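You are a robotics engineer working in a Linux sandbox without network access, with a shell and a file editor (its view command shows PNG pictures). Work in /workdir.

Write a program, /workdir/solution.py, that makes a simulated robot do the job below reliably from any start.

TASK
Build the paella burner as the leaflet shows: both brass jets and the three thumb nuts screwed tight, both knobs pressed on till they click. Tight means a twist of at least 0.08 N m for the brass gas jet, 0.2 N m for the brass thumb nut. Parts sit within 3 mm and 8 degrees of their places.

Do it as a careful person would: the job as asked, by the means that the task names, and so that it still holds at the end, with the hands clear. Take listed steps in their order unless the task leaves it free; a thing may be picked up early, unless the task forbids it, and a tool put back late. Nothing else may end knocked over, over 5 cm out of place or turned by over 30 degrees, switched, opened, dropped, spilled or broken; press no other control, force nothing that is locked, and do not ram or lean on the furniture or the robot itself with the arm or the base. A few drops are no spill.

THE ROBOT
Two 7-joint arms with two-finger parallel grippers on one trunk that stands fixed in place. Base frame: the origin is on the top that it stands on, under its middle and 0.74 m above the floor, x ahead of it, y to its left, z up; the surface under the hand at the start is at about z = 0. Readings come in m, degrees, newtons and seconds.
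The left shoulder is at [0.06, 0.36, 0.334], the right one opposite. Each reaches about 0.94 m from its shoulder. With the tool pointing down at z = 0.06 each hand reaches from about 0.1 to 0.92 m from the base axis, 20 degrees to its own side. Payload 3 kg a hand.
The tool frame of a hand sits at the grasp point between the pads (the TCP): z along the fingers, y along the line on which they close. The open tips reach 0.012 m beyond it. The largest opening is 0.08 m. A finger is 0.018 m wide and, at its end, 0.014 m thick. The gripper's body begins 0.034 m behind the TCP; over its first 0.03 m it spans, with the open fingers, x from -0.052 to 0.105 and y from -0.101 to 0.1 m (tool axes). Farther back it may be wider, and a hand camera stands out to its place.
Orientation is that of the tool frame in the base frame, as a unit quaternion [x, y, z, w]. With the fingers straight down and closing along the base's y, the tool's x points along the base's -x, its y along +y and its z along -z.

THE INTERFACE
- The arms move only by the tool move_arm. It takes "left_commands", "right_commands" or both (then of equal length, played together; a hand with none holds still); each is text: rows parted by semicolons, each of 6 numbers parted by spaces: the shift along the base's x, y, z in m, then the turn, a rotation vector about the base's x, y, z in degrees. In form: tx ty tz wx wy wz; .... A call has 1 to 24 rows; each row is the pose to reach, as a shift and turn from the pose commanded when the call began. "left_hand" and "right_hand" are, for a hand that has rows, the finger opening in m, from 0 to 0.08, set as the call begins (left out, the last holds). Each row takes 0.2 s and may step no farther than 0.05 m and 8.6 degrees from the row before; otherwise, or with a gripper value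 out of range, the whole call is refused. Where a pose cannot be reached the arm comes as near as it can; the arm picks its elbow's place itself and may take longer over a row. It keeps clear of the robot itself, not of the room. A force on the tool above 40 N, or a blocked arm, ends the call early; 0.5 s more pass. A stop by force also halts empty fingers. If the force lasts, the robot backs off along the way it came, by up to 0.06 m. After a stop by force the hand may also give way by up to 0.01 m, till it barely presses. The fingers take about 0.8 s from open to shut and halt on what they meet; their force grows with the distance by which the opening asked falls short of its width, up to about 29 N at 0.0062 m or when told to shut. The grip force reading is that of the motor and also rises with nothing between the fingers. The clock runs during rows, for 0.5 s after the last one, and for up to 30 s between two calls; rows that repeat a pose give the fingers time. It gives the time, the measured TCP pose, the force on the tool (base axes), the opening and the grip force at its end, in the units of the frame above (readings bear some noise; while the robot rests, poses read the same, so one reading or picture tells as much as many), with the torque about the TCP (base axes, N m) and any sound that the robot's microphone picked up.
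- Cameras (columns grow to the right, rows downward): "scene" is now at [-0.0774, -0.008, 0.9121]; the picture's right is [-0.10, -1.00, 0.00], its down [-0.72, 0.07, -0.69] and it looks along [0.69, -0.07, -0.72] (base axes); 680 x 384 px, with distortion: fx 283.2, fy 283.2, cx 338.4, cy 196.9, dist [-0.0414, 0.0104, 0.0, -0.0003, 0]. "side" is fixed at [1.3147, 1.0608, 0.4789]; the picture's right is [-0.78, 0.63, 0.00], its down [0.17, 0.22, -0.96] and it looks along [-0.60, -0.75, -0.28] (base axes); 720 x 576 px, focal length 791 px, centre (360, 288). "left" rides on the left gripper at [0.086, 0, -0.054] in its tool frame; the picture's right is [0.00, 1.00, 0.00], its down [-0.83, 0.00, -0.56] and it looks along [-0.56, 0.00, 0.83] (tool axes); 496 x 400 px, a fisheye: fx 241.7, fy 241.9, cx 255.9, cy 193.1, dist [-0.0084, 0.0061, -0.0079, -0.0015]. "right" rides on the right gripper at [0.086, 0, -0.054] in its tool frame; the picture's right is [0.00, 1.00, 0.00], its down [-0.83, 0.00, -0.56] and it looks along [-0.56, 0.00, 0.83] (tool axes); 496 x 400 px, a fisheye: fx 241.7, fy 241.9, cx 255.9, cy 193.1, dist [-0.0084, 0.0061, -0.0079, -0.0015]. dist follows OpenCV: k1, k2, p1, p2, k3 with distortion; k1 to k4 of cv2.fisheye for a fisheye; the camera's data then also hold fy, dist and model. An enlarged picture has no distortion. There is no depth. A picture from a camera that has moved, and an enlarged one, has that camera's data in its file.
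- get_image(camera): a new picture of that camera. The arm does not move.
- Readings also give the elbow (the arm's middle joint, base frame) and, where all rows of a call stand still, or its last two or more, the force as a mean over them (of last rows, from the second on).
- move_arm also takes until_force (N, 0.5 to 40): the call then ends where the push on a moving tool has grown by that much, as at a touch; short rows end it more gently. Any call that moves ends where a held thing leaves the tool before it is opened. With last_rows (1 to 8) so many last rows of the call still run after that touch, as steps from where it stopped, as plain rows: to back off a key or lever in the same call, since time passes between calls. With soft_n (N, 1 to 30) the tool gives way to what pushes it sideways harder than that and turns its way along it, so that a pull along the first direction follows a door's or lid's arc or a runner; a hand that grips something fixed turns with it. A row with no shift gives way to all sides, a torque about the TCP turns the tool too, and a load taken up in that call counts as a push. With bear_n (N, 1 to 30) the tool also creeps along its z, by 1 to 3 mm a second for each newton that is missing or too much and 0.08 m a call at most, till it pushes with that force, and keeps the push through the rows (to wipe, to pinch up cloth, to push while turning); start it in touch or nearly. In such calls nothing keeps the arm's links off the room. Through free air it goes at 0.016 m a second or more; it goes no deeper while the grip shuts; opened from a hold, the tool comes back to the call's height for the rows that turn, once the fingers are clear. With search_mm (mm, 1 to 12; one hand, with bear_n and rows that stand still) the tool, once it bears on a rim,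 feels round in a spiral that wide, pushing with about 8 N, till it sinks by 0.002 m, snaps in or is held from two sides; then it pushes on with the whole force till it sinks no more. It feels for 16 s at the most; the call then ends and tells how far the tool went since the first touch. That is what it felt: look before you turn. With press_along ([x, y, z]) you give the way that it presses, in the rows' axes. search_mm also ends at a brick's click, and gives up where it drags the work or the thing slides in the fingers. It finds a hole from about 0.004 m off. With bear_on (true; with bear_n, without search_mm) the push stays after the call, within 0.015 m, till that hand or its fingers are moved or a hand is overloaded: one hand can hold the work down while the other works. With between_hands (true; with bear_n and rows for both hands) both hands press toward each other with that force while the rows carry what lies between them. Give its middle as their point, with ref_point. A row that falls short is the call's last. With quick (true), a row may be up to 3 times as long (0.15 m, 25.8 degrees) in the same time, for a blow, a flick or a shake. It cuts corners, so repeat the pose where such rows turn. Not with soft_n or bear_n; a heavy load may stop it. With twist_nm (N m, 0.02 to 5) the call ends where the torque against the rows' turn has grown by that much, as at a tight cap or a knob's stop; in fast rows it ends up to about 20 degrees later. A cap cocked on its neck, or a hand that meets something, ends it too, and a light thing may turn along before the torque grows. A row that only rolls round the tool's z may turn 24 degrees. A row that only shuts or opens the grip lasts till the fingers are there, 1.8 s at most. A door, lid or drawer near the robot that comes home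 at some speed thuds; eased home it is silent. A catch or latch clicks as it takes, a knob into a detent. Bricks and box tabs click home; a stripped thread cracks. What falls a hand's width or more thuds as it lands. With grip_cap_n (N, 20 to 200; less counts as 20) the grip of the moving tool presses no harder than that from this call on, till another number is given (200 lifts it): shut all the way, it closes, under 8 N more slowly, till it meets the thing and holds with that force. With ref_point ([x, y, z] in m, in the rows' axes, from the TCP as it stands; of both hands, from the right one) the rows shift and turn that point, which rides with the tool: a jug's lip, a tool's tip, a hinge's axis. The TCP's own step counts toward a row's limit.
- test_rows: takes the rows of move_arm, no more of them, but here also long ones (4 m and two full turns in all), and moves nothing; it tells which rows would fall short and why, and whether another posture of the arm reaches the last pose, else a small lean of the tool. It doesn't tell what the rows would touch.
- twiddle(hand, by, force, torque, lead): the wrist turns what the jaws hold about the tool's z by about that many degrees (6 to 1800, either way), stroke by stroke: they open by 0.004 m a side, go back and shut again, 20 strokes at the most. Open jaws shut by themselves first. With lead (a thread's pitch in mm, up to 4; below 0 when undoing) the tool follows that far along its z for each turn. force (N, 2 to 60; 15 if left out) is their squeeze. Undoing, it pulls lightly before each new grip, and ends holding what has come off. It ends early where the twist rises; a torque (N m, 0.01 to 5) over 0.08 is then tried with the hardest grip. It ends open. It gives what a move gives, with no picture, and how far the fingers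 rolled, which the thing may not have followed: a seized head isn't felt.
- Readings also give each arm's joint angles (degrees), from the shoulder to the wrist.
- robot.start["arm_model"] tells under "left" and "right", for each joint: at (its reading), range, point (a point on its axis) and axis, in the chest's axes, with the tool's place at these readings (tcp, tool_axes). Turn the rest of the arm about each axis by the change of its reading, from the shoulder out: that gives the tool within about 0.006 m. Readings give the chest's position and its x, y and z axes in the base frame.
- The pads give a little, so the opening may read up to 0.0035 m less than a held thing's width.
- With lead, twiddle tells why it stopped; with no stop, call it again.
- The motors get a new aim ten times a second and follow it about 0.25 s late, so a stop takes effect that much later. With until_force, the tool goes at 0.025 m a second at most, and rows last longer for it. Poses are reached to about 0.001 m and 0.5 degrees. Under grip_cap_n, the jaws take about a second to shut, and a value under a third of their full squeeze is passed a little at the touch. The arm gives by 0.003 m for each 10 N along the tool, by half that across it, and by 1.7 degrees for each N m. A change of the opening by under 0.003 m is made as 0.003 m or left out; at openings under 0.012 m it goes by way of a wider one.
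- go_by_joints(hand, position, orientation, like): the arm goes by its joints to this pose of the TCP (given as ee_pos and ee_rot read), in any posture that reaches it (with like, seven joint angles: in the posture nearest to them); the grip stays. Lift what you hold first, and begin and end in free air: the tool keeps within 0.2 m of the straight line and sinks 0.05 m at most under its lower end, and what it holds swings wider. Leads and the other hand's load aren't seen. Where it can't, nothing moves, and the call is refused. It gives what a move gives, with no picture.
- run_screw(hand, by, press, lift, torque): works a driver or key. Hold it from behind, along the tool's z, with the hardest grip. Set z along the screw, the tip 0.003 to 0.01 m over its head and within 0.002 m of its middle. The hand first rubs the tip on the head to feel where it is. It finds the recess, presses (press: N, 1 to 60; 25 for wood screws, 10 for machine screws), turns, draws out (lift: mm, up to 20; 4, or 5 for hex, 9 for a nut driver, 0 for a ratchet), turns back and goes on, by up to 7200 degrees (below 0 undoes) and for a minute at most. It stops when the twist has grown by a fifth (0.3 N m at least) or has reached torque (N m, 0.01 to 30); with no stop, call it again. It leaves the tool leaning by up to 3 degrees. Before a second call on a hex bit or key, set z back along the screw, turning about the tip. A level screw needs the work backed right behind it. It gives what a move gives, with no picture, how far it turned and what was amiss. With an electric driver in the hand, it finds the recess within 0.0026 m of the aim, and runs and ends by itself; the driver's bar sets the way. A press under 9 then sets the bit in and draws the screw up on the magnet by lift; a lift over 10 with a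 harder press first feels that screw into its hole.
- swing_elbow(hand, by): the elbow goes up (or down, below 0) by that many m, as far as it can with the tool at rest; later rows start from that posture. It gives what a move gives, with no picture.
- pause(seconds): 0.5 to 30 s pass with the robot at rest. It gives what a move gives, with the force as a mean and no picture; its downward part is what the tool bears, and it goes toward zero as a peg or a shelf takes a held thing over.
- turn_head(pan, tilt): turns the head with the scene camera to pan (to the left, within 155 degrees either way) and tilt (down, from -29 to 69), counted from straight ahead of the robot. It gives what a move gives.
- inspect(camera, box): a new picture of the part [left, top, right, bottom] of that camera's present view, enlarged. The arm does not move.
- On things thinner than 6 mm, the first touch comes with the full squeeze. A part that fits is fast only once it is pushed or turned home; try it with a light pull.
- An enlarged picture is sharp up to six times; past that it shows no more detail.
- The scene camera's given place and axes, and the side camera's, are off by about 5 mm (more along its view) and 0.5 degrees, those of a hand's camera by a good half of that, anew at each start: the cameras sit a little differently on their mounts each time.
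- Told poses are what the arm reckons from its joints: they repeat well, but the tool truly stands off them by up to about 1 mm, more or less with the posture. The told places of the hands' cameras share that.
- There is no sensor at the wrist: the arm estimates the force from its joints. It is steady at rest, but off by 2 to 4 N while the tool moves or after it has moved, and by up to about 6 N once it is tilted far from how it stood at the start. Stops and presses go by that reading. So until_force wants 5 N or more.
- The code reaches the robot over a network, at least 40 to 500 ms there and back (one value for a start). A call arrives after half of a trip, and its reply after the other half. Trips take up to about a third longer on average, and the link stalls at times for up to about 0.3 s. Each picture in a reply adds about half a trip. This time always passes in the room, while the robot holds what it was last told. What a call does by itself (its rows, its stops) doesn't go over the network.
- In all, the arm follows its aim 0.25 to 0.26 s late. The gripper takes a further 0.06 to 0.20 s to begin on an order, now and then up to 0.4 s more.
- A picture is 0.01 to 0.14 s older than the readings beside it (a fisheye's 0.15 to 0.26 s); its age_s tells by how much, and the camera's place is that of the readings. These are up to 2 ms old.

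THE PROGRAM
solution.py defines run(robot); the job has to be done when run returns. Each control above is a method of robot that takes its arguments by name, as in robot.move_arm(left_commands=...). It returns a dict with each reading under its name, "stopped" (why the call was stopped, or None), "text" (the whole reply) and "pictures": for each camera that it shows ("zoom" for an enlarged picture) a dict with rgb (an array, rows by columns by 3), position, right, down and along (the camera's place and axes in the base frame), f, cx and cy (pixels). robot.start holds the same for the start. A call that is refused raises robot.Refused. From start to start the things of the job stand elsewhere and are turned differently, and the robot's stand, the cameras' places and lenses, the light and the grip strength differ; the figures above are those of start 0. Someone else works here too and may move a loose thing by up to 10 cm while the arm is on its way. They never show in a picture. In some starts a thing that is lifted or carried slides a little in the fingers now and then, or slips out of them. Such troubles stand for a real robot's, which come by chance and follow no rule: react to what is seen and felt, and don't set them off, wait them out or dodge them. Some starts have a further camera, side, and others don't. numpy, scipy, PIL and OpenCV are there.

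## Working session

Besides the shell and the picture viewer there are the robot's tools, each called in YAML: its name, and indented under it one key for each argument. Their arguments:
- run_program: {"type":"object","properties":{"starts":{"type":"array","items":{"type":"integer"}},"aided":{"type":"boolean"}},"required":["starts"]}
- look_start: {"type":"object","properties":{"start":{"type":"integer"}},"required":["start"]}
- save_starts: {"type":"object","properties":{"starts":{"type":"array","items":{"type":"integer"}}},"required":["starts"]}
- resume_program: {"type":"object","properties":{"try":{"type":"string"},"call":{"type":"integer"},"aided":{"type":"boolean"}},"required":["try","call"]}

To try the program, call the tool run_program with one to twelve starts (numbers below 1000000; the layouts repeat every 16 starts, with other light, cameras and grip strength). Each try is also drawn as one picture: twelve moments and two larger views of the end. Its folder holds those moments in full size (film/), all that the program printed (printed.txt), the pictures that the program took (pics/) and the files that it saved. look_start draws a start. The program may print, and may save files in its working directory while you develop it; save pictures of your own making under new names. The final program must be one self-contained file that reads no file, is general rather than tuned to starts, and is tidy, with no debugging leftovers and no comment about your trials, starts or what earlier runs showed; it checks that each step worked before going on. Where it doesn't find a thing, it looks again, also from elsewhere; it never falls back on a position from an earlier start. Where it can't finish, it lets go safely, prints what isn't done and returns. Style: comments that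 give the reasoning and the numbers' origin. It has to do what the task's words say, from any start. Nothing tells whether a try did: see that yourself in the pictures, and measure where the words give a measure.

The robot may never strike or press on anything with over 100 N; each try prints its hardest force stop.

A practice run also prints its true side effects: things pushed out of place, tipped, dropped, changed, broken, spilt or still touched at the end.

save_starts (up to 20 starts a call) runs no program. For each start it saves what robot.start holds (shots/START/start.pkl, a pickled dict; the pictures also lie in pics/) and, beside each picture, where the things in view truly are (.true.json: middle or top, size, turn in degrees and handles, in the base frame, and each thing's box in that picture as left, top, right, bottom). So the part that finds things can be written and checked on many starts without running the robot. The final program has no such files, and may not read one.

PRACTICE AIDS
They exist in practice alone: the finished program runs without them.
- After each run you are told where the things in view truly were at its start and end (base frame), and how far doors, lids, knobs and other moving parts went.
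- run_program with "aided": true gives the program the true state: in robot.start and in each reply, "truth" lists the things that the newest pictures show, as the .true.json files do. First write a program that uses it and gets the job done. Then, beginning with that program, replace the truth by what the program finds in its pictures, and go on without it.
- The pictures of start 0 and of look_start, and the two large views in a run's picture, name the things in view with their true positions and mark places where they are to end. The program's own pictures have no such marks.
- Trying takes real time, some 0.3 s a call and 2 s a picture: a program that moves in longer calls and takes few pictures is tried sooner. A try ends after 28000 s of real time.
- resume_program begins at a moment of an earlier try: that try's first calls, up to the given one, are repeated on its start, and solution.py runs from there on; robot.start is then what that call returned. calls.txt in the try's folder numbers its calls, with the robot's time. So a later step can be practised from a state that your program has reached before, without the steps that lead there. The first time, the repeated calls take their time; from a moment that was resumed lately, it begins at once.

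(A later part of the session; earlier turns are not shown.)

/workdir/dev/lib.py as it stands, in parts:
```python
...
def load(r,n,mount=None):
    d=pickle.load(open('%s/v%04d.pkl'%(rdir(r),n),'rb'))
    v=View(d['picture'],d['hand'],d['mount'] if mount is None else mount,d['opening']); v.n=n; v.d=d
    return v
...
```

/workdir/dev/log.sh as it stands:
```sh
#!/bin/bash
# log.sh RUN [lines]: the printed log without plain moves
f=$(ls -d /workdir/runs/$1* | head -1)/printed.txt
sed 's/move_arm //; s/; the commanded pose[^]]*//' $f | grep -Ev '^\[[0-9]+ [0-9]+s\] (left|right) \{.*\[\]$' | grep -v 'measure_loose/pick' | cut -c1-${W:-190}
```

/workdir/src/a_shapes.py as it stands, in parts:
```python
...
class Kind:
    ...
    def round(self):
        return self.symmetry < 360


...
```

```bash
cd /workdir/src; sed -n 330,660p d_job.py; cat z_debug.py; cat ../dev/lib.py
```

```text
                points = apply(pose, kind.shape.cloud)[:, :2]
                points = points[np.unique(np.round(points / 6), axis=0, return_index=True)[1]]
                normals, offsets = tray.equations[:, :2], tray.equations[:, 2]
                # The hull ends at the parts, some way inside the rim: 6 mm more is still flat.
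                spots = grid[(grid @ normals.T + (points @ normals.T).max(0) + offsets).max(1) < 6]
                rooms = around.query(spots[:, None] + points)[0].min(1)
                found += [(room, yaw, spot, pose) for room, spot in zip(rooms, spots) if room > 8]
        for _, yaw, spot, pose in sorted(found, key=lambda berth: -berth[0]):
            if all(yaw != other or norm(spot - there) > 60 for other, there in chosen):
                chosen.append((yaw, spot))
                yield frame((*spot, TRAY)) @ pose

    def shift_plan(self, part, worth=lambda goal: 7):
        """A good way to set the part down at a berth; worth gives a berth's own merit."""
        best = None
        for goal in self.berths(part):
            plan = best_of(self.pair(arm, part, goal) for arm in self.arms)
            if plan:
                plan.merit = min(plan.merit, worth(goal))
                best = best_of((best, plan)) if plan.merit > 0 else best
            if best and best.merit > 2.5:
                break
        return best

    def onward_merit(self, part, pose):
        start, part.pose = part.pose, pose
        plan = self.direct_plan([part])
        part.pose = start
        return plan.merit if plan else 0

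    def plan(self, kind):
        parts = [part for part in self.loose if part.kind is kind]
        if not parts:
            raise Snag(f'no {kind.name} was found')
        plan = self.direct_plan(parts)
        # Where no hand can do it in one go, the part is first set down at a better spot.
        for part in parts:
            plan = plan or self.shift_plan(part, functools.partial(self.onward_merit, part))
        # Where no hand can take it at all, what stands nearest to the palm's place is moved away.
        palm = raised(parts[0].pose, 45)[:3, 3]
        gaps = {other: norm(other.cloud - palm, axis=1).min() for other in self.loose}
        for other in sorted(gaps, key=gaps.get):
            if other is not parts[0] and gaps[other] < 70:
                plan = plan or self.shift_plan(other, lambda goal: norm((goal[:3, 3] - palm)[:2]) - 120)
        if not plan:
            for part in parts:
                self.forget(part)
            raise Snag(f'no hand can get a {kind.name} to its place')
        return plan

    # ------------------------------------------------------------------------------ handling

    def fetch(self, kind):
        self.find_parts()
        plan = self.plan(kind)
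        # Somebody may have moved things since they were last seen.
        self.survey(plan.arm, plan.part.middle, 190, 125)
        self.find_parts()
        self.pick(self.plan(kind))

    def pick(self, plan):
        arm, part, kind = plan.arm, plan.part, plan.part.kind
        self.travel(arm, raised(part.pose @ plan.grasp.pose, HOVER), opening=plan.grasp.wide)
        # Together with the view from above, this one gives the height too.
        views = [part.view] if part.view and part.view.mount is arm.mount else []
        views.append(arm.look(part.middle, kind.shape.radius + 10))
        seen = self.measure_loose(kind, part.pose, views[-1:], 3, part, rises=(0, 2, -2, 4, -4))
        seen = seen and self.measure_loose(kind, seen.pose, views, 1.5, part)
        if not seen:
            self.forget(part)
            raise Snag(f'the {kind.name} is no longer where it was seen')
        part.pose = seen.pose
        hand = part.pose @ plan.grasp.pose
        arm.move(raised(hand, 25), step=5, guard=12)
        arm.move(hand, step=4, settle=True, guard=10)
        arm.grip(0)
        if not plan.gripped:
            raise Snag(f'the fingers closed to {arm.opening:.1f} mm on the {kind.name}')
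        self.loose.remove(part)
        part.pose = inv(arm.pose) @ part.pose
        part.pose[1, 3] -= (part.pose @ plan.grasp.pose)[1, 3]     # the pads have centred it
        self.held, arm.heard = plan, ''
        arm.move(raised(arm.aim, 15), step=5)

    def set_down(self):
        plan = self.held
        arm, part = plan.arm, plan.part
        down = self.base @ plan.target @ inv(part.pose)
        self.travel(arm, raised(down, 25))
        arm.feel(raised(down, -10), 6, step=2.5)
        arm.grip(plan.grasp.wide)
        part.pose, part.view = self.base @ plan.target, None
        self.loose.append(part)
        self.held = None

    @staticmethod
    def look_at_seat(arm, kind, goal, lift):
        """A wide and a close view of a part that hangs lift above its goal."""
        middle = apply(raised(goal, lift / 2), kind.shape.middle)
        feet = apply(raised(goal, lift / 2 + 8), np.array(kind.feet))
        local = apply(inv(arm.pose @ arm.mount), feet)
        foot = feet[np.argmax(local[:, 2] / norm(local, axis=1))]
        return [arm.look(middle, max(80, kind.shape.radius + 15)), arm.look(foot, 24 + lift / 3)]

    def measure_base(self, views, load):
        others = self.bodies()[1:] + [load]
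        base, quality = fit(BASE_SHAPE, frame((*self.base[:2, 3], 0), yaw_of(self.base)), views,
                            (3, 3, 1, 0.1, 0.1, 1), (5, 3, 1.8, 1, 0.7), others)
        if (quality or 0) < GOOD:
            raise Snag('the base is not where it was')
        self.base = base

    def measure_held(self, views):
        part, hand = self.held.part, views[0].hand
        kind = part.kind
        # It lies flat against the pads, but may have slid down or swung about the line between them.
        starts = [nudged(hand @ part.pose, (0, 0, -slide, 0, swing, 0), hand)
                  for swing in (0, 5, -5, 10, -10) for slide in (0, 3, 6, 9)]
        spread = (0.7, 0.5, 2, 2, 3, 1e-6 if kind.round else 2)
        pose, quality = best_fit(kind.shape, starts, views, spread, (2.5, 1.5, 1, 0.7, 0.6), axes=hand)
        if quality < SURE:
            raise Snag(f'the {kind.name} is not seen in the hand')
        part.pose = inv(hand) @ pose

    def line_up(self):
        """Brings the held part right over its seat. Gives the hand's pose with the part seated."""
        plan = self.held
        arm, part, kind = plan.arm, plan.part, plan.part.kind
        lift = kind.entry + 10
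        self.travel(arm, raised(self.base @ plan.target @ inv(part.pose), lift))
        for _ in range(4):
            if not plan.gripped:
                raise Snag(f'the {kind.name} has left its place between the fingers')
            views = self.look_at_seat(arm, kind, self.base @ plan.target, lift)
            self.measure_held(views)
            self.measure_base(views, (kind.shape, views[0].hand @ part.pose))
            goal = self.base @ plan.target
            seated = goal @ inv(part.pose) @ inv(views[0].hand) @ arm.pose
            if misfit(kind, views[0].hand @ part.pose, raised(goal, lift)) < 4:
                return seated
            arm.move(raised(seated, lift), step=5, settle=True, guard=12)
        raise Snag(f'the {kind.name} does not stay still over its seat')

    def insert(self):
        """Lowers the held part onto its seat, and lets go."""
        plan = self.held
        arm, kind = plan.arm, plan.part.kind
        seated = self.line_up()
        arm.move(raised(seated, kind.entry + 3), step=3, settle=True, guard=8)
        arm.feel(raised(seated, -1.5), 6)
        if (arm.pose - seated)[2, 3] > kind.catch + 2 and plan.gripped:
            # It stands on the rim of its hole or on the tip of its pin.
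            arm.play([arm.aim] * 2, bear_n=8, search_mm=3)
            arm.aim = arm.pose
        aside, gap = norm((arm.pose - seated)[:2, 3]), (arm.pose - seated)[2, 3]
        print('gap', gap, (arm.pose - seated)[:2, 3])
        if gap > kind.catch + 2 or aside > 3.2:
            raise Snag(f'the {kind.name} stopped {gap:.1f} mm above and {aside:.1f} mm beside its seat')
        arm.grip(plan.grasp.wide)
        self.held, self.placed = None, plan

    def secure(self):
        """Looks at the part that was left on its seat, and fastens it or counts it as built."""
        plan = self.placed
        arm, kind = plan.arm, plan.part.kind
        hand = self.base @ plan.target @ plan.grasp.pose
        self.travel(arm, raised(hand, HOVER + 20 * plan.doubted), opening=plan.grasp.wide)
        views = self.look_at_seat(arm, kind, self.base @ plan.target, 0)
        self.measure_base(views, (kind.shape, self.base @ plan.target))
        goal = self.base @ plan.target
        heights = [0 if plan.fastened else kind.catch, 0, kind.entry / 2, kind.entry]
        pose, quality = best_fit(kind.shape, [raised(goal, height) for height in heights], views,
                                 (1, 1, 3, 2, 2, 1e-6 if kind.round else 2), (3, 2, 1.2, 0.8, 0.6),
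                                 self.bodies())
        gap = np.clip((pose - goal)[2, 3], 0, kind.catch)
        print('check', kind.name, 'gap %.1f misfit %.1f q %.2f' % ((pose - goal)[2, 3], misfit(kind, pose, raised(goal, gap)), quality))
        if quality < GOOD or misfit(kind, pose, raised(goal, gap)) > 2.8:
            if plan.doubted:
                self.placed = None
                self.hints.append(pose[:2, 3])
                if quality > GOOD:
                    self.loose.append(Part(kind, pose))
            plan.doubted = True
            raise Snag(f'the {kind.name} is not seen in its place')
        if not kind.catch or plan.fastened and gap < 1.5:
            self.built[kind, plan.seat] = Part(kind, plan.target)
            self.placed, self.snags = None, 0
        else:
            self.snags += plan.fastened
            (self.screw if kind.screws else self.press)(plan, gap)
            plan.fastened = True

    def screw(self, plan, gap):
        """Turns a part down its thread, in strokes as long as the room around it allows."""
        arm, kind = plan.arm, plan.part.kind
        seated = self.base @ plan.target @ plan.grasp.pose
        middle = seated[:3, 3]
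        cloud = self.cloud(middle, 150)

        def free(yaw):
            hand = frame(middle, yaw)
            return arm.ease(hand) > 0 and clearance(hand, plan.grasp, cloud) > 1.5

        # The plan has left room for 60 degrees.
        first = yaw_of(seated)
        last = first - 50
        while first - last < 230 and free(last - 5) and free(last - 10):
            last -= 5
        while first - last < 230 and free(first + 5) and free(first + 10):
            first += 5
        print('sector', first, last)
        arm.move(raised(seated, gap), step=4, guard=10)
        lead = (first - last) / 360                 # a stroke's way down a thread of 1 mm pitch
        # The wrist's estimate of the twist drifts by 0.1 N m, too much to go by. But the rim has
        # corners, and these spread the jaws only if the part stands fast against the hardest grip.
        # One more stroke then passes the peak, of about 0.2 N m on a jet and 0.4 N m on a nut:
        # twice what the task asks.
        fast = False
        for height in np.arange(gap, -3, -lead):
            start = middle + (0, 0, max(height, 0))
            arm.move(frame(start, first))
            arm.grip(0)
            if not plan.gripped:
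                raise Snag(f'the {kind.name} has come off its thread')
            widths = [arm.opening]
            for share in [1] if fast or height > 0 else np.arange(1, 10) / 9:
                arm.move(frame(start - (0, 0, share * (lead + 0.3)), first + share * (last - first)))
                widths.append(arm.opening)
            arm.grip(plan.grasp.wide)
            if height < 1: print('stroke %.1f' % height, np.array(widths))
            if fast:
                arm.move(seated)
                return
            fast = height <= 0 and (widths - np.minimum.accumulate(widths)).max() > 0.25
        raise Snag(f'the {kind.name} does not get tight')

    def press(self, plan, gap):
        """Presses a knob home with the shut fingertips, harder each time till it is heard to snap."""
        arm = plan.arm
        top = apply(self.base @ plan.target, 2 * plan.part.kind.shape.middle)
        hand = frame(top + (0, 0, 12), yaw_of(arm.aim))
        arm.grip(0)
        for force in (20, 30, 39):
            arm.move(raised(hand, gap + 4), step=5)
            # The arm gives by 3 mm for each 10 N.
            arm.feel(raised(hand, -4 - 0.3 * force), force, step=1)
            if 'snap' in arm.heard or 'click' in arm.heard:
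                break
        arm.move(raised(hand, 15), step=5)

    # ------------------------------------------------------------------------- step by step

    def advance(self):
        """Takes the next step, whichever that is."""
        blind = [arm for arm in self.arms if not arm.calibrated]
        if self.base is None:
            self.find_base()
        elif blind:
            self.calibrate(blind[0])
            # The trays lie to either side of the base.
            self.survey(blind[0], self.base[:2, 3] + (25, 310 * blind[0].sign), 290, 190)
        elif self.placed:
            self.secure()
        elif not self.held:
            self.fetch(self.due[0])
        elif self.held.seat is None:
            self.set_down()
        else:
            self.insert()

    def draw_back(self):
        """After a snag: sees what the hands still hold, and takes them up out of the work."""
        plan = self.held
        if plan and plan.arm.opening < 0.5:
            self.held = None
            self.hints.append(plan.arm.pose[:2, 3])
            hand = self.base @ plan.target @ plan.grasp.pose
            if plan.seat is not None and norm((plan.arm.pose - hand)[:2, 3]) < 8:
                self.placed = plan              # it may have dropped right onto its seat
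        for arm in self.arms:
            if arm.asked == 0 and not self.holds(arm):
                arm.grip(min(arm.opening + 8, 80))
            self.rise(arm)

    def recover(self):
        self.draw_back()
        if self.held or self.placed or self.snags > 1 or not self.trays:
            self.find_base()
        plan = self.held
        if plan:
            # It gets two more tries in this grasp, and is then put down and taken afresh.
            again = plan.seat is not None and plan.gripped and self.snags % 3
            self.held = again and self.direct_plan([plan.part]) or self.shift_plan(plan.part) or plan

    def build(self):
        # A part takes three to six steps; the limit ends a round of steps that leads nowhere.
        troubled = False
        for _ in range(250):
            if not self.due or self.snags > 8:
                break
            try:
                self.recover() if troubled else self.advance()
                troubled = False
            except Snag as snag:
                print(f'Trying again: {snag}.')
                troubled = True
                self.snags += 1

    def finish(self):
        """Puts down what is still held, takes the hands clear and tells what is left undone."""
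        try:
            self.draw_back()
            if self.held:
                self.held = self.shift_plan(self.held.part) or self.held
                self.set_down()
            for arm in self.arms:
                self.park(arm)
        except Snag as snag:
            print(f'The hands are not clear: {snag}.')
        undone = [f'{len(self.open_seats(kind))} x {kind.name}' for kind in self.due]
        print('Not done: ' + ', '.join(undone) if undone else 'The burner is built.')


def run(robot):
    job = Job(robot)
    job.build()
    job.finish()


# ===== development hooks =====
import pickle, time, sys, traceback, os
from PIL import Image
np.set_printoptions(precision=2, suppress=True, linewidth=200)
DBG = dict(calls=0, views=0, fits=0, t=0, verbose=True)
NAMES = {id(BASE_SHAPE): 'base'}
for _k in KINDS:
    NAMES[id(_k.shape)] = _k.name
    if _k.rough is not _k.shape: NAMES[id(_k.rough)] = _k.name + '~'
def show(T): return '(%.2f %.2f %.2f) yaw %.2f lean (%.2f %.2f)' % (*T[:3, 3], yaw_of(T), *lean_of(T)[:2])
def say(*a): print('[%d %.0fs]' % (DBG['calls'], DBG['t']), *a, flush=True)
_call = Arm.call
def call(self, name, **k):
    DBG['calls'] += 1
    r = _call(self, name, **k)
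    if 't' in r: DBG['t'] = r['t']
    extra = [l for l in r['text'].split('\n') if l and not l.startswith(('left', 'right', 'chest', 'head', 't:'))] if name != 'inspect' else []
    if name != 'inspect' and (r['stopped'] or extra or DBG.get('all')):
        s = self.side
        say(name, s, {a: b for a, b in k.items() if 'commands' not in a}, show(self.pose), 'w %.1f' % self.opening, 'F', r[s + '_wrist_force'], 'T', r[s + '_wrist_torque'], extra)
    if name != 'inspect': self.q = r[self.side + '_joint angles']; self.last = r
    if name == 'inspect': self.picture = r['pictures']['zoom']
    return r
Arm.call = call
_look = Arm.look
def look(self, point, radius):
    v = _look(self, point, radius); DBG['views'] += 1; v.n = DBG['calls']
    pickle.dump(dict(picture={k: self.picture[k] for k in ('rgb', 'f', 'cx', 'cy')}, hand=v.hand, mount=v.mount.copy(), opening=self.opening, side=self.side, point=point, radius=radius), open('v%04d.pkl' % v.n, 'wb'))
    return v
Arm.look = look
_fit = fit
FITS = []
QUIET = []
def fit(shape, pose, views, spread, reaches, others=(), axes=None, **k):
    p, q = _fit(shape, pose, views, spread, reaches, others, axes, **k)
    name = NAMES.get(id(shape), '?'); who = '/'.join(n for n in [sys._getframe(i).f_code.co_name for i in (1, 2, 3, 4)] if n not in ('g', 'best_fit', 'fit'))[:40]
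    FITS.append(dict(name=name, start=pose, pose=p, q=q, views=[v.n for v in views], spread=spread, reaches=reaches, axes=axes, who=who, mount=views[0].mount.copy(), others=[(NAMES.get(id(s)), T) for s, T in others]))
    if (reaches[-1] <= 0.8 or shape is BASE_SHAPE) and sys._getframe(1).f_code.co_name != 'best_fit':
        if 'detect' not in who and ('survey' not in who or (q or 0) < 0.6) or (q or 0) > 0.6 and 'detect' in who and DBG.get('detect'):
            say('  fit#%d' % (len(FITS) - 1), who, name, [v.n for v in views], show(p if axes is None else inv(axes) @ p), 'q', q and round(q, 2))
    return p, q
_best = best_fit
def best_fit(shape, starts, views, spread, reaches, others=(), axes=None):
    n = len(FITS); p, q = _best(shape, starts, views, spread, reaches, others, axes)
    i = max(range(n, len(FITS)), key=lambda i: FITS[i]['q'] or 0)
    say('  fit#%d' % i, '(%d of %d)' % (i - n, len(FITS) - n), sys._getframe(1).f_code.co_name, NAMES.get(id(shape)), [v.n for v in views], show(p if axes is None else inv(axes) @ p), 'q', round(q, 2))
    return p, q
def snapshot(job):
    P = lambda p: (p.kind.name, p.pose)
    L = lambda h: h and dict(arm=h.arm.side, part=P(h.part), grasp=h.part.kind.grasps.index(h.grasp), target=h.target, seat=h.seat, fastened=h.fastened)
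    return dict(calls=DBG['calls'], base=job.base, loose=[P(p) for p in job.loose], built={(k.name, s): p.pose for (k, s), p in job.built.items()}, trays=[t.points[t.vertices] for t in job.trays], hints=job.hints,
                held=L(job.held), placed=L(job.placed), snags=job.snags, flags=[(a.asked, a.calibrated) for a in job.arms],
                arms=[(a.aim, a.mount, a.told_mount, {k: v for k, v in a.lens.items()}) for a in job.arms])
def restore(job, s):
    K = {k.name: k for k in KINDS}
    DBG['calls'] = s['calls']; job.base = s['base']; job.hints = s['hints']; job.trays = [ConvexHull(p) for p in s.get('trays', [])]; job.snags = s.get('snags', 0)
    job.loose = [Part(K[n], T) for n, T in s['loose']]; job.built = {(K[n], i): Part(K[n], T) for (n, i), T in s['built'].items()}
    for a, (aim, m, tm, lens), f in zip(job.arms, s['arms'], s.get('flags', [(None, True)] * 2)): a.aim, a.mount, a.told_mount, a.lens = aim, m, tm, lens; a.asked, a.calibrated = f
    L = lambda h: h and Plan(1, job.arms[h['arm'] == 'left'], Part(K[h['part'][0]], h['part'][1]), K[h['part'][0]].grasps[h['grasp']], h['target'], h['seat'], h.get('fastened', False))
    job.held, job.placed = L(s['held']), L(s.get('placed'))
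def checkpoint(job, tag):
    say('== checkpoint', tag); pickle.dump(snapshot(job), open('c%04d.pkl' % DBG['calls'], 'wb')); pickle.dump(FITS, open('fits.pkl', 'wb'))
def _wrap(name, before=None, after=None):
    f = getattr(Job, name)
    def g(self, *a, **k):
        if before: before(self, *a)
        r = f(self, *a, **k)
        if after: after(self, r, *a)
        return r
    setattr(Job, name, g)
class Halt(BaseException): pass
def _before_step(job):
    tag = 'secure' if job.placed else 'held' if job.held else 'fetch ' + job.due[0].name
    checkpoint(job, tag)
    if STOP and STOP(job): raise Halt()
_wrap('advance', _before_step)
_wrap('recover', lambda job: checkpoint(job, 'RECOVER'))
_wrap('pick', lambda job, p: say('pick', p.part.kind.name, p.arm.side, 'seat', p.seat, 'merit %.1f' % p.merit, show(p.part.pose @ p.grasp.pose), '->', show(job.base @ p.target @ p.grasp.pose)),
      lambda job, r, p: say('picked w %.1f' % p.arm.opening, show(p.part.pose), 'q', p.arm.q, 'grip', p.arm.last[p.arm.side + '_gripper_force']))
_wrap('calibrate', None, lambda job, r, arm: say('mount', arm.side, (inv(arm.told_mount) @ arm.mount)[:3, 3], rotvec(inv(arm.told_mount) @ arm.mount), show(arm.mount)))
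_wrap('park', None, lambda job, r, arm: getattr(arm, 'q', None) and arm.q != DBG.get(arm.side) and (DBG.update({arm.side: arm.q}), say('parked', arm.side, arm.q)))
_run = run
def run(robot):
    t0 = time.time()
    if RESUME:
        s = pickle.load(open(RESUME, 'rb'))
        class R:
            def __getattr__(self, n): return getattr(robot, n)
        r = R(); r.start = dict(robot.start); r.start['pictures'] = {'right': s['arms'][0][3], 'left': s['arms'][1][3]}
        init = Job.__init__
        def init2(job, _): init(job, r); restore(job, s)
        Job.__init__ = init2
    try: _run(robot)
    except Halt: say('halted')
    except Exception: traceback.print_exc(file=sys.stdout)
    pickle.dump(FITS, open('fits.pkl', 'wb')); say('real time %.0f cpu %.0f views %d' % (time.time() - t0, time.process_time(), DBG['views']))
RESUME = None
STOP = None
import pickle, sys, glob, time, json
import numpy as np
from PIL import Image, ImageDraw
for f in ('a_shapes','b_vision','c_arm','d_job'):
    exec(compile(open('/workdir/src/%s.py'%f).read(), '/workdir/src/%s.py'%f, 'exec'))
np.set_printoptions(precision=2, suppress=True, linewidth=200)
K={k.name:k for k in KINDS}
SH={'base':BASE_SHAPE}
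for k in KINDS:
    SH[k.name]=k.shape
    if k.rough is not k.shape: SH[k.name+'~']=k.rough
def show(T): return '(%.2f %.2f %.2f) yaw %.2f lean (%.2f %.2f)' % (*T[:3, 3], yaw_of(T), *lean_of(T)[:2])
def rdir(r): return r if r.startswith('/') else glob.glob('/workdir/runs/%s*'%r)[0]
def load(r,n,mount=None):
    d=pickle.load(open('%s/v%04d.pkl'%(rdir(r),n),'rb'))
    v=View(d['picture'],d['hand'],d['mount'] if mount is None else mount,d['opening']); v.n=n; v.d=d
    return v
def fits(r): return pickle.load(open(rdir(r)+'/fits.pkl','rb'))
def draw(v,items,scale=2,gamma=0.7,others=(),label=None):
    im=Image.fromarray((255*(v.rgb/255.)**gamma).astype(np.uint8)); im=im.resize((int(im.width*scale),int(im.height*scale)),Image.BICUBIC)
    d=ImageDraw.Draw(im)
    cols=[(255,0,0),(0,255,0),(255,0,255),(0,255,255),(255,255,0),(255,128,0)]
    for i,(s,T) in enumerate(items):
        p,_=v.outline(s,T,list(others)+[x for j,x in enumerate(items) if j!=i and x[0] is not s],4)
        for u,w in (v.project(p)[0]+0.5)*scale: d.ellipse((u-.8,w-.8,u+.8,w+.8),fill=cols[i%6])
    d.text((3,3),label or 'v%d'%v.n,fill=(255,255,0))
    return im
def sheet(ims,cols=2,out='/workdir/dev/m.png'):
    w=max(i.width for i in ims); h=max(i.height for i in ims)
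    W=Image.new('RGB',(w*min(cols,len(ims)),h*((len(ims)+cols-1)//cols)))
    for k,i in enumerate(ims): W.paste(i,((k%cols)*w,(k//cols)*h))
    W.save(out)
class FakeArm(Arm):
    def __init__(self, side, a):
        self.side=side; self.sign = 1 if side == 'left' else -1
        self.shoulder = np.array([60, 360 * self.sign]); self.aim,self.mount,self.told_mount,self.lens=a; self.pose=self.aim
def job_at(r,n):
    s=pickle.load(open('%s/c%04d.pkl'%(rdir(r),n),'rb'))
    job=Job.__new__(Job); job.arms=[FakeArm(x,a) for x,a in zip(('right','left'),s['arms'])]
    job.base = s['base']; job.trays=[ConvexHull(p) for p in s.get('trays',[])]; job.hints = s['hints']; job.held=job.placed=None; job.snags=0
    job.loose = [Part(K[n], T) for n, T in s['loose']]; job.built = {(K[n], i): Part(K[n], T) for (n, i), T in s['built'].items()}
    return job
```

View /workdir/start0/pics/000_scene.png

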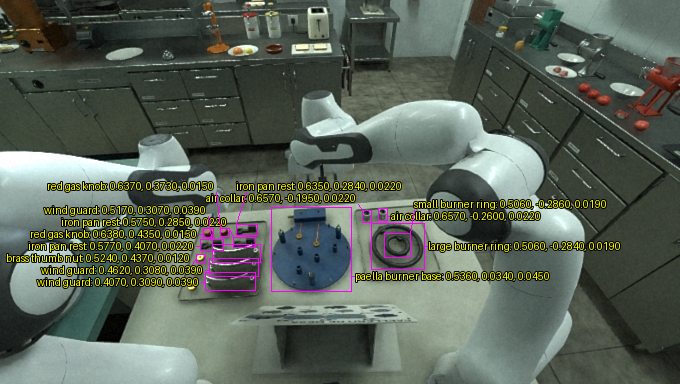

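```bash
cd /workdir; cp -r src src_v3; nproc; free -g | head -2; ls runs | tail -30; cat dev/cand.py; cat dev/t16.py; cat dev/ov.py; ls runs/026_start9 | head -20; ls runs/026_start9 | wc -l; du -sh runs
```

```text
2
               total        used        free      shared  buff/cache   available
Mem:               3           0           3           0           0           3
011_start1
012_start1
013_start1
014_start1
015_start1
016_start1
017_start1
018_start1
019_start1
020_start1
021_start1
022_start1
023_start1
024_start1
025_start2
025_start3
025_start4
025_start5
026_start10
026_start11
026_start12
026_start13
026_start14
026_start15
026_start16
026_start17
026_start6
026_start7
026_start8
026_start9
# features of all detect candidates in the first surveys, true or false
exec(open('/workdir/dev/lib.py').read())
TN={'brass gas jet':'jet','air collar':'air collar','small burner ring':'small ring','large burner ring':'large ring','iron pan rest':'pan rest','brass thumb nut':'thumb nut','wind guard':'wind guard','red gas knob':'knob'}
rows=[]
for r in sorted(glob.glob('/workdir/runs/02[56]_*')):
    F=fits(r)
    picks=[(f['name'],f['pose']) for f in F if 'pick' in f['who'] and f['reaches'][-1]<=0.8 and (f['q'] or 0)>0.74 or 'survey' in f['who'] and f['reaches'][-1]<=0.8 and (f['q'] or 0)>0.84]
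    cache={}
    for i,f in enumerate(F):
        if 'detect' in f['who'] and f['reaches'][-1]<=0.8 and (f['q'] or 0)>0.5 and f['views'][0]<760:
            k=K[f['name']]; n=f['views'][0]
            if n not in cache: cache={n:load(r,n,f['mount'])}
            v=cache[n]; others=[(SH[s],T) for s,T in f['others']]
            true=any(nm==k.name and norm((T-f['pose'])[:2,3])<3 and (k.round or abs(wrap(yaw_of(T)-yaw_of(f['pose'])))<4) for nm,T in picks)
            pts=v.surface(k.shape,f['pose'],60); vis=(v.shows(pts)&~v.hidden(pts,[v.gripper,*others])).mean()
            col=v.colour_share(k.shape,f['pose'],k.colour,others); blue=v.colour_share(k.shape,f['pose'],'blue',others)
            rows.append((r[-11:],i,k.name,true,f['q'],col,blue,vis,f['pose'][2,3],n))
pickle.dump(rows,open('/tmp/cand.pkl','wb'))
exec(open('/workdir/dev/lib.py').read())
# dry run of the planner on the saved layouts, with parts shoved about
def truth(s):
    out={}
    for f in glob.glob('/workdir/shots/%d/pics/*.true.json'%s):
        d=json.load(open(f)); d=d if isinstance(d,list) else d.get('things',d)
        for t in d: out.setdefault(t['name'],[]).append((np.array(t['centre'])*1000,t['yaw']))
    return out
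t1=truth(1)
def anchor(t,name,key): return min(t[name],key=key)
P=float(sys.argv[1])
for s in map(int,sys.argv[2:]):
    rng=np.random.default_rng(s)
    t=truth(s%16); job=job_at('011',26)
    c,y=t['paella burner base'][0]; job.base=frame((*(c[:2]-polar(27,y-90)[:2]),0),y-90)
    dr=t['large burner ring'][0][0]-t1['large burner ring'][0][0]
    dl=anchor(t,'wind guard',lambda e:e[0][0])[0]-anchor(t1,'wind guard',lambda e:e[0][0])[0]
    for p in job.loose:
        p.pose=frame((*(dl if p.pose[1,3]>0 else dr)[:2],0))@p.pose
    job.find_parts()
    line=[]; t0=time.time(); n=0
    try:
        while job.due and n<60:
            keep=list(job.loose); kind=job.due[0]; p=job.plan(kind); n+=1
            if rng.random()<P:
                part=p.part; around=cKDTree(job.cloud(part.middle,400,part)[:,:2])
                for _ in range(200):
                    m=frame(part.middle); T=frame(polar(rng.uniform(40,100),rng.uniform(0,360)))@m@frame(yaw=rng.uniform(-25,25))@inv(m)@part.pose
                    pts=apply(T,part.kind.shape.cloud)[:,:2]
                    if around.query(pts)[0].min()>6 and any((pts@h.equations[:,:2].T+h.equations[:,2]).max()<18 for h in job.trays):
                        part.pose=T; line.append('*'); p=job.plan(kind); break
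            line.append('%s%s:%s%.1f'%(p.part.kind.name.split()[-1][:4],'>' if p.seat is None else p.seat,p.arm.side[0].upper(),p.merit))
            if p.seat is None: p.part.pose=job.base@p.target
            else: job.loose.remove(p.part); job.built[kind,p.seat]=Part(kind,p.target)
    except Snag as e:
        line.append('!!!! '+str(e)); job.loose=keep
        im=Image.new('RGB',(1000,500),'white'); d=ImageDraw.Draw(im)
        for x,y,z in job.cloud(job.base[:2,3],900): d.point((500-y,780-x),fill=(int(z*2.5),0,0))
        for h in job.trays: d.polygon([(500-y,780-x) for x,y in h.points[h.vertices]],outline='blue')
        for a in job.arms: d.ellipse((500-a.shoulder[1]-785,720-785,500-a.shoulder[1]+785,720+785),outline='green')
        d.text((5,5),str(s),fill='black'); im.save('f%d.png'%s)
        for q in job.loose:
            if q.kind is kind: print(q.middle,[job.rate(a,q,q.pose).round(1) for a in job.arms], len(list(job.berths(q))))

    print(s,'%.0fs'%(time.time()-t0),' '.join(line),flush=True)
# ov.py RUN SCALE COLS a,b c,d ...   each group: fit numbers drawn on the views of the first;  vN: a plain view
exec(open('/workdir/dev/lib.py').read())
r=sys.argv[1]; scale=float(sys.argv[2]); cols=int(sys.argv[3]); ims=[]
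for g in sys.argv[4:]:
    if g.startswith('v'):
        ims.append(draw(load(r,int(g[1:])),[],scale)); continue
    F=fits(r); fs=[F[int(x)] for x in g.split(',')]
    for n in fs[0]['views']:
        v=load(r,n,fs[0]['mount'])
        ims.append(draw(v,[(SH[f['name']],f['pose']) for f in fs],scale,others=[(SH[s],T) for s,T in fs[0]['others'] if s and s not in [f['name'] for f in fs]],label='v%d fit %s'%(n,g)))
sheet(ims,cols)
c0000.pkl
c0003.pkl
c0015.pkl
c0030.pkl
c0042.pkl
c0050.pkl
c0139.pkl
c0142.pkl
c0152.pkl
c0160.pkl
c0229.pkl
c0232.pkl
c0243.pkl
c0251.pkl
c0254.pkl
c0264.pkl
c0272.pkl
c0275.pkl
c0285.pkl
c0293.pkl
119
4.5G	runs
```

```bash
cd /workdir; cat > dev/x2.py <<'E'
from PIL import Image, ImageDraw
import glob
ims=[]
for s in range(16):
    f=glob.glob('/workdir/shots/%d/pics/*scene.png'%s)[0]
    im=Image.open(f).convert('RGB').crop((0,80,680,384)).resize((476,213)); ImageDraw.Draw(im).text((3,3),str(s),fill=(255,255,0)); ims.append(im)
W=Image.new('RGB',(476*4,213*4))
for k,i in enumerate(ims): W.paste(i,((k%4)*476,(k//4)*213))
W.save('/workdir/dev/m.png')
E
python3 dev/x2.py; ls shots/*/pics | head -30; python3 - <<'E'
import json,glob,numpy as np
for s in range(16):
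    out={}
    for f in glob.glob('/workdir/shots/%d/pics/*.true.json'%s):
        d=json.load(open(f)); d=d if isinstance(d,list) else d.get('things',d)
        for t in d: out.setdefault(t['name'],set()).add(tuple(np.round(np.array(t['centre'])*1000).astype(int))+(round(t.get('yaw',0)),))
    b=list(out['paella burner base'])[0]
    names=[n for n in out if n not in ('brass gas jet','air collar','small burner ring','large burner ring','iron pan rest','brass thumb nut','wind guard','red gas knob','paella burner base')]
    print(s,[int(v) for v in b],{n:[[int(v) for v in c] for c in out[n]] for n in names})
E
```

```text
shots/0/pics:
000_left.json
000_left.png
000_left.true.json
000_right.json
000_right.png
000_right.true.json
000_scene.json
000_scene.png
000_scene.true.json
000_side.json
000_side.png
000_side.true.json

shots/1/pics:
000_left.json
000_left.png
000_left.true.json
000_right.json
000_right.png
000_right.true.json
000_scene.json
000_scene.png
000_scene.true.json
000_side.json
000_side.png
000_side.true.json

shots/10/pics:
000_left.json
0 [536, 34, 45, 90] {}
1 [525, -75, 45, 90] {}
2 [561, 27, 45, 90] {}
3 [548, -74, 45, 90] {}
4 [535, -70, 45, 90] {}
5 [542, -75, 45, 93] {}
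6 [540, -76, 45, 92] {}
7 [518, 35, 45, 90] {}
8 [559, -84, 45, 91] {}
9 [540, -76, 45, 91] {}
10 [543, -78, 45, 89] {}
11 [525, -75, 45, 90] {}
12 [534, -129, 45, 91] {}
13 [521, 24, 45, 88] {}
14 [529, -77, 45, 92] {}
15 [554, -78, 45, 89] {}
```

View /workdir/dev/m.png

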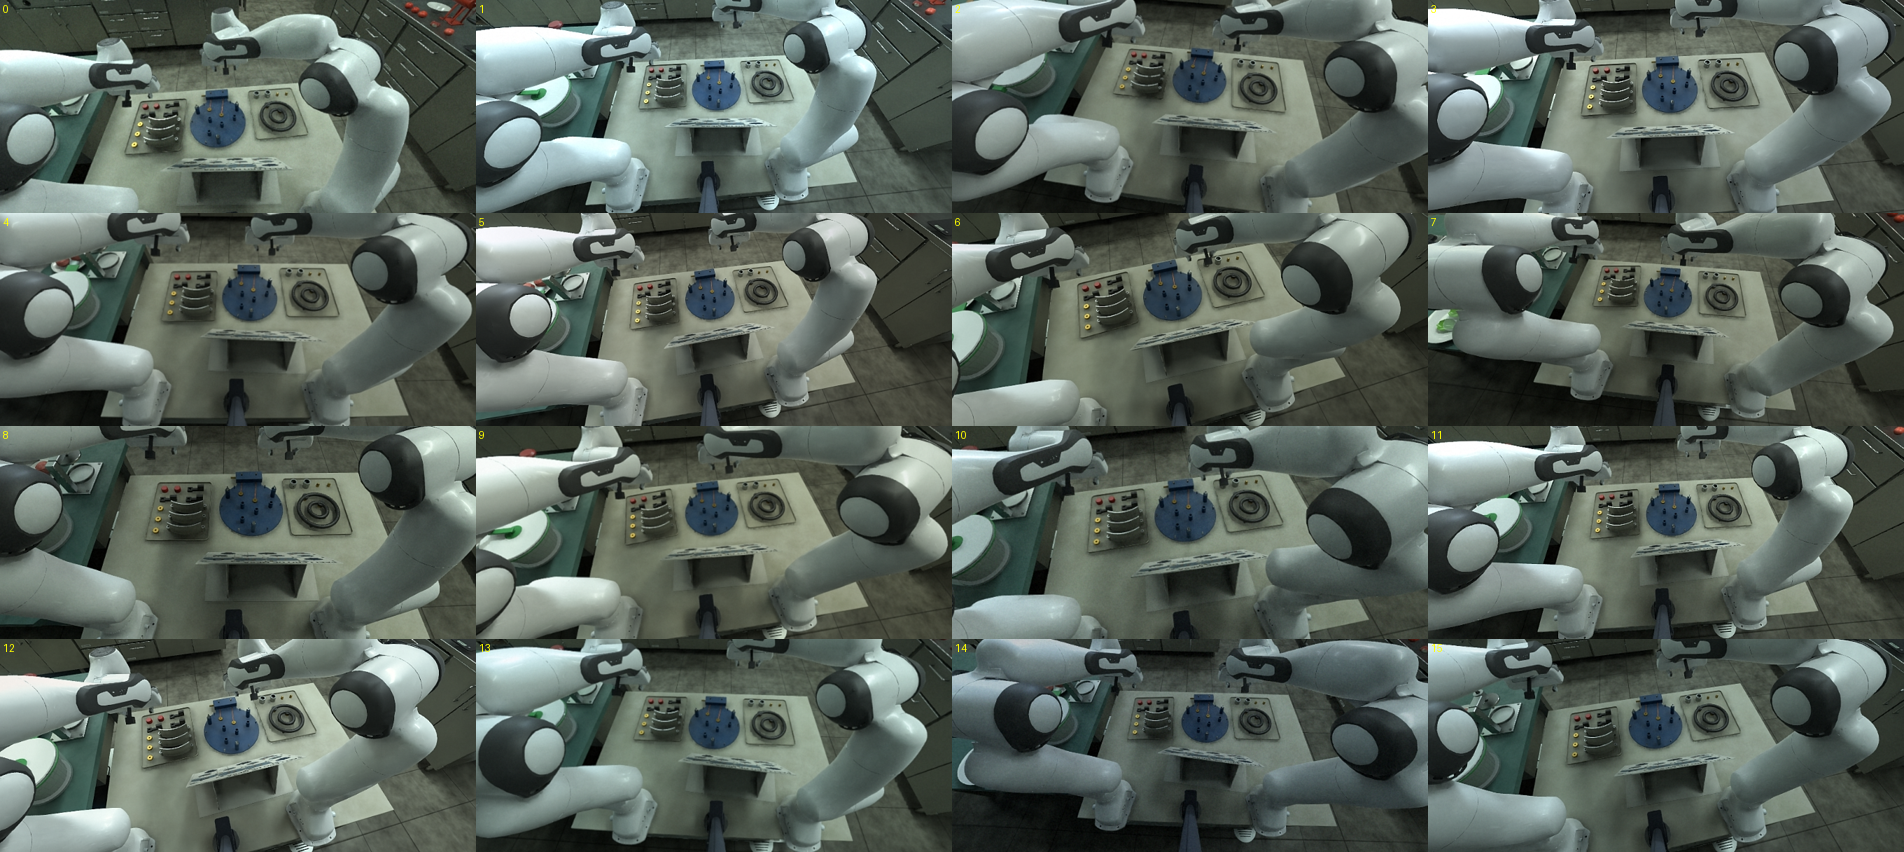

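```bash
cd /workdir; python3 - <<'E'
import pickle
s=pickle.load(open('shots/0/start.pkl','rb'))
import pprint
for side in ('left','right'):
    m=s['arm_model'][side]
    pprint.pprint(m,width=200,compact=True)
E
W=170 dev/log.sh 026_start12 | grep -n -B8 -A6 "Trying again" | sed -n 1,60p
```

```text
{'at': [-1.0, -10.65, 1.35, 143.44, 0.26, 47.21, 0.07],
 'axis': [[0.0, 0.0, -1.0], [-0.0175, 0.9998, 0.0], [0.1847, 0.0032, -0.9828], [0.0056, 1.0, 0.0043], [-0.7338, 0.0012, 0.6793], [0.0026, 1.0, 0.0011], [0.0001, -0.0011, 1.0]],
 'point': [[0.06, 0.36, 0.0], [0.06, 0.36, 0.0], [0.0016, 0.359, 0.3106], [0.0827, 0.3585, 0.3258], [0.4205, 0.3574, 0.1255], [0.4205, 0.3574, 0.1255], [0.5085, 0.3573, 0.0185]],
 'range': [[-164.0, 164.0], [-99.0, 99.0], [-164.0, 164.0], [6.0, 174.0], [-164.0, 164.0], [-33.0, 179.0], [-209.0, 119.0]],
 'slides': [False, False, False, False, False, False, False],
 'tcp': [0.5085, 0.3574, -0.0815],
 'tool_axes': [[-1.0, 0.0013, 0.0001], [0.0013, 1.0, 0.0011], [-0.0001, 0.0011, -1.0]]}
{'at': [27.66, 18.84, 4.46, 99.59, -1.65, 61.65, 32.6],
 'axis': [[0.0, 0.0, 1.0], [-0.4641, 0.8858, 0.0], [0.286, 0.1499, 0.9464], [-0.5279, 0.8489, 0.0251], [0.7409, 0.4748, -0.475], [-0.5396, 0.8419, -0.0003], [0.0, -0.0003, -1.0]],
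 'point': [[0.06, -0.36, 0.0], [0.06, -0.36, 0.0], [0.1504, -0.3126, 0.2991], [0.2164, -0.2708, 0.2726], [0.5351, -0.0694, 0.1627], [0.5351, -0.0694, 0.1627], [0.6092, -0.0219, 0.0557]],
 'range': [[-164.0, 164.0], [-99.0, 99.0], [-164.0, 164.0], [6.0, 174.0], [-164.0, 164.0], [-33.0, 179.0], [-209.0, 119.0]],
 'slides': [False, False, False, False, False, False, False],
 'tcp': [0.6092, -0.0219, -0.0443],
 'tool_axes': [[-1.0, -0.001, 0.0], [-0.001, 1.0, -0.0003], [0.0, -0.0003, -1.0]]}
54-[32 71s]   fit#89 (0 of 1) measure_loose knob [32] (641.03 292.30 3.97) yaw 0.31 lean (0.00 -0.01) q 0.45
55-[32 71s]   fit#91 (0 of 1) measure_loose thumb nut [32] (540.85 290.83 3.87) yaw 0.31 lean (0.01 -0.01) q 0.77
56-[32 71s]   fit#93 (0 of 1) measure_loose thumb nut [32] (483.20 289.55 3.97) yaw 0.31 lean (0.01 -0.00) q 0.75
57-[32 71s]   fit#95 (0 of 1) measure_loose thumb nut [32] (426.73 287.24 4.07) yaw 0.31 lean (0.01 -0.00) q 0.68
58-[32 71s]   fit#97 (0 of 1) measure_loose thumb nut [32] (683.23 -48.31 3.77) yaw 0.31 lean (0.00 0.00) q 0.63
59-[32 71s]   fit#99 (0 of 1) measure_loose thumb nut [32] (475.90 279.65 3.99) yaw 0.31 lean (-0.01 -0.00) q 0.45
60-[32 71s] == checkpoint fetch jet
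61-[33 85s] left {} (618.80 514.30 260.20) yaw -44.92 lean (0.00 0.00) w 80.1 F [1.3, -0.6, 0.5] T [0.09, 0.07, -0.03] ['stops so far: 1, the hardest at 71 N', 'stopped in r
62:Trying again: the left hand was stopped: stopped in row 8 (left hand): the force on the tool passed its limit at 71 N (the readings are from after the stop)
63-[33 85s] == checkpoint RECOVER
64-[33 85s] parked left [-4.6, 10.0, -11.2, 117.1, 2.4, 53.2, -61.9]
65-[34 88s] right {} (506.00 -130.60 319.20) yaw 27.07 lean (0.08 -0.33) w 80.1 F [0.6, 0.0, 0.3] T [0.08, -0.04, 0.02] ['stops so far: 1, the hardest at 71 N']
66-[35 88s]   fit#101 find_base/recover/build base [35] (507.79 -129.78 0.31) yaw 0.28 lean (0.07 0.06) q 0.79
67-[35 88s] == checkpoint fetch jet
68-[36 92s] right {} (449.40 0.20 220.10) yaw 42.82 lean (-0.21 -0.08) w 80.1 F [1.7, 1.0, -0.6] T [0.09, 0.15, 0.16] ['stops so far: 1, the hardest at 71 N']
--
519-[371 586s]   fit#289 (0 of 1) measure_loose pan rest [368, 371] (599.64 171.87 3.85) yaw -87.75 lean (0.22 0.48) q 0.93
520-[372 588s] right {'until_force': 12} (601.80 116.80 66.60) yaw 2.06 lean (0.10 0.57) w 37.4 F [0.2, 1.7, -0.7] T [-0.17, -0.01, 0.33] ['stops so far: 1, the hardest at 71
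521-[373 590s] right {'until_force': 10} (602.40 117.10 42.10) yaw 2.06 lean (0.10 0.57) w 37.4 F [0.7, 0.6, 1.0] T [-0.03, -0.02, 0.36] ['stops so far: 1, the hardest at 71 
522-[374 591s] right {'right_hand': 0.0} (602.80 118.00 44.60) yaw 2.18 lean (0.68 0.47) w 29.7 F [-0.1, 0.3, 5.4] T [0.29, -0.03, 0.48] ['stops so far: 1, the hardest at 71 
523-[375 592s] right {} (602.00 117.30 57.30) yaw 2.06 lean (0.10 0.57) w 29.4 F [0.8, -0.1, -1.4] T [0.11, 0.05, 0.15] ['stops so far: 1, the hardest at 71 N']
524-[375 592s] picked w 29.4 (-0.79 54.32 -41.44) yaw -89.90 lean (-0.42 0.13) q [36.7, 51.6, 5.8, 81.5, -5.5, 47.5, 41.9] grip 44.9
525-[375 592s] == checkpoint held
526-[376 594s] right {} (601.80 117.00 121.70) yaw 2.18 lean (0.22 0.58) w 0.0 F [0.3, 2.4, -0.4] T [-0.22, -0.03, -0.08] ['stops so far: 1, the hardest at 71 N', 'stopped in
527:Trying again: the right hand was stopped: stopped in row 4 (right hand): the held thing left the tool
528-[376 594s] == checkpoint RECOVER
529-[377 595s] right {'right_hand': 0.008} (601.80 116.90 121.70) yaw 2.18 lean (0.22 0.58) w 8.0 F [0.3, 2.5, -0.4] T [-0.22, -0.03, -0.07] ['stops so far: 1, the hardest at
530-[378 596s] right {} (601.70 116.90 129.70) yaw 2.18 lean (0.22 0.58) w 8.0 F [-1.2, 2.6, 0.4] T [-0.22, -0.06, 0.14] ['stops so far: 1, the hardest at 71 N']
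531-[378 596s] == checkpoint fetch pan rest
532-[379 599s] right {} (619.30 -520.30 259.50) yaw 45.03 lean (-0.04 0.11) w 8.0 F [1.2, 1.4, -1.4] T [-0.23, 0.16, 0.37] ['stops so far: 1, the hardest at 71 N']
533-[379 599s] parked right [-11.2, 10.2, -5.0, 116.6, 1.0, 53.3, -61.7]
--
570-[400 644s] right {'right_hand': 0.08} (626.40 -523.40 189.70) yaw -16.10 lean (0.08 -0.24) w 79.4 F [0.0, 1.4, 0.1] T [-0.1, 0.03, 0.23] ['stops so far: 1, the hardest at
571-[401 644s]   fit#319 (0 of 1) measure_loose pan rest [401] (655.06 -523.69 3.56) yaw -179.96 lean (0.01 0.01) q 0.51
572-[401 644s]   fit#320 measure_loose/survey/fetch/advance pan rest [401] (654.77 -523.80 3.40) yaw 179.89 lean (0.02 -0.01) q 0.55
573-[401 644s] pick pan rest right seat 2 merit 8.0 (654.77 -523.80 17.90) yaw 179.89 lean (0.02 -0.01) -> (383.81 -130.80 80.41) yaw 0.33 lean (0.00 -0.04)
574-[402 649s] right {'right_hand': 0.0315} (651.00 -524.00 137.10) yaw 156.46 lean (0.14 0.09) w 31.8 F [-0.2, 1.6, -0.8] T [-0.07, -0.07, 0.29] ['stops so far: 1, the harde
575-[403 650s] right {'right_hand': 0.0315} (654.90 -523.70 130.50) yaw -179.77 lean (0.00 0.00) w 31.8 F [2.4, 1.3, -1.3] T [-0.12, 0.32, 0.16] ['stops so far: 1, the hardes
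576-[404 654s] right {'until_force': 12} (655.10 -523.80 52.70) yaw 180.00 lean (0.00 0.00) w 31.8 F [-0.3, -0.1, -0.7] T [-0.08, -0.02, 0.27] ['stops so far: 1, the hardest 
577-[405 654s]   fit#321 (0 of 5) measure_loose pan rest [405] (654.77 -523.80 3.40) yaw 179.89 lean (0.00 0.00) q 0
578:Trying again: the pan rest is no longer where it was seen.
579-[405 654s] == checkpoint RECOVER
580-[406 656s] right {} (654.30 -522.90 130.00) yaw 180.00 lean (0.00 0.00) w 31.8 F [0.7, 1.6, -1.4] T [-0.21, 0.29, 0.23] ['stops so far: 1, the hardest at 71 N']
581-[407 657s] swing_elbow right {'hand': 'right', 'by': 0.3} (654.50 -523.20 130.00) yaw 180.00 lean (0.00 0.00) w 31.8 F [0.6, 1.6, -1.3] T [-0.23, 0.3, 0.22] ['stops so fa
582-[408 662s] right {'right_hand': 0.08} (506.20 -130.50 320.70) yaw 27.29 lean (0.17 -0.20) w 80.1 F [1.8, 1.0, 0.4] T [-0.05, 0.19, 0.36] ['stops so far: 1, the hardest at
583-[409 663s] right {'right_hand': 0.08} (506.20 -130.70 320.60) yaw 27.41 lean (0.17 -0.20) w 80.1 F [1.8, 1.1, 0.3] T [-0.07, 0.19, 0.36] ['stops so far: 1, the hardest at
584-[410 663s]   fit#327 find_base/recover/build base [410] (507.15 -130.12 0.56) yaw 0.24 lean (0.01 0.06) q 0.8
--
962-[702 1177s]   fit#441 (0 of 1) measure_loose wind guard [699, 702] (472.01 158.73 5.00) yaw -177.75 lean (-0.02 -0.09) q 0.8
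963-[703 1179s] left {'until_force': 12} (471.30 159.10 94.30) yaw -87.25 lean (-0.33 0.15) w 11.2 F [0.3, -1.5, -1.1] T [0.36, -0.07, -0.05] ['stops so far: 1, the hardest a
964-[704 1181s] left {'until_force': 10} (471.60 158.50 69.10) yaw -87.25 lean (-0.33 0.15) w 11.2 F [0.6, -2.2, -0.7] T [0.28, 0.03, -0.06] ['stops so far: 1, the hardest at
965-[705 1183s] left {'left_hand': 0.0} (471.70 158.40 69.20) yaw -87.25 lean (-0.33 0.15) w 3.2 F [0.7, -2.1, -0.6] T [0.21, -0.03, -0.05] ['stops so far: 1, the hardest at 
966-[706 1184s] left {} (471.40 158.80 84.40) yaw -87.25 lean (-0.33 0.15) w 3.2 F [1.3, -1.9, -2.3] T [0.31, -0.02, -0.18] ['stops so far: 1, the hardest at 71 N']
967-[706 1184s] picked w 3.2 (-0.69 0.27 -64.10) yaw -90.53 lean (0.25 0.34) q [44.4, 14.7, -16.4, 144.9, 12.4, 21.5, -70.3] grip 44.7
968-[706 1184s] == checkpoint held
969-[707 1185s] left {} (470.80 158.70 155.60) yaw -87.25 lean (-0.33 0.15) w 0.0 F [1.3, -1.0, -1.1] T [0.02, 0.11, -0.12] ['stops so far: 1, the hardest at 71 N', 'stopped 
970:Trying again: the left hand was stopped: stopped in row 3 (left hand): the held thing left the tool
971-[707 1185s] == checkpoint RECOVER
972-[708 1186s] left {'left_hand': 0.008} (471.00 158.60 155.60) yaw -87.25 lean (-0.33 0.15) w 8.0 F [1.4, -1.0, -0.9] T [-0.01, 0.14, -0.05] ['stops so far: 1, the hardest 
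973-[708 1186s] == checkpoint fetch wind guard
```

```bash
cd /workdir; ls runs/026_start12/v07[0-4]* runs/026_start11/v04[3-6]* | xargs -n1 basename | tr '\n' ' '; ls runs/026_start12/c07* runs/026_start11/c04*
```

```text
v0433.pkl v0442.pkl v0445.pkl v0447.pkl v0449.pkl v0451.pkl v0453.pkl v0457.pkl v0459.pkl v0462.pkl v0464.pkl v0467.pkl v0469.pkl v0702.pkl v0710.pkl v0712.pkl v0715.pkl v0717.pkl v0720.pkl v0722.pkl v0726.pkl v0728.pkl v0731.pkl v0733.pkl v0737.pkl v0739.pkl v0743.pkl v0747.pkl v0749.pkl runs/026_start11/c0401.pkl
runs/026_start11/c0411.pkl
runs/026_start11/c0420.pkl
runs/026_start11/c0423.pkl
runs/026_start11/c0437.pkl
runs/026_start11/c0438.pkl
runs/026_start11/c0439.pkl
runs/026_start11/c0494.pkl
runs/026_start11/c0497.pkl
runs/026_start12/c0706.pkl
runs/026_start12/c0707.pkl
runs/026_start12/c0708.pkl
runs/026_start12/c0740.pkl
runs/026_start12/c0743.pkl
```

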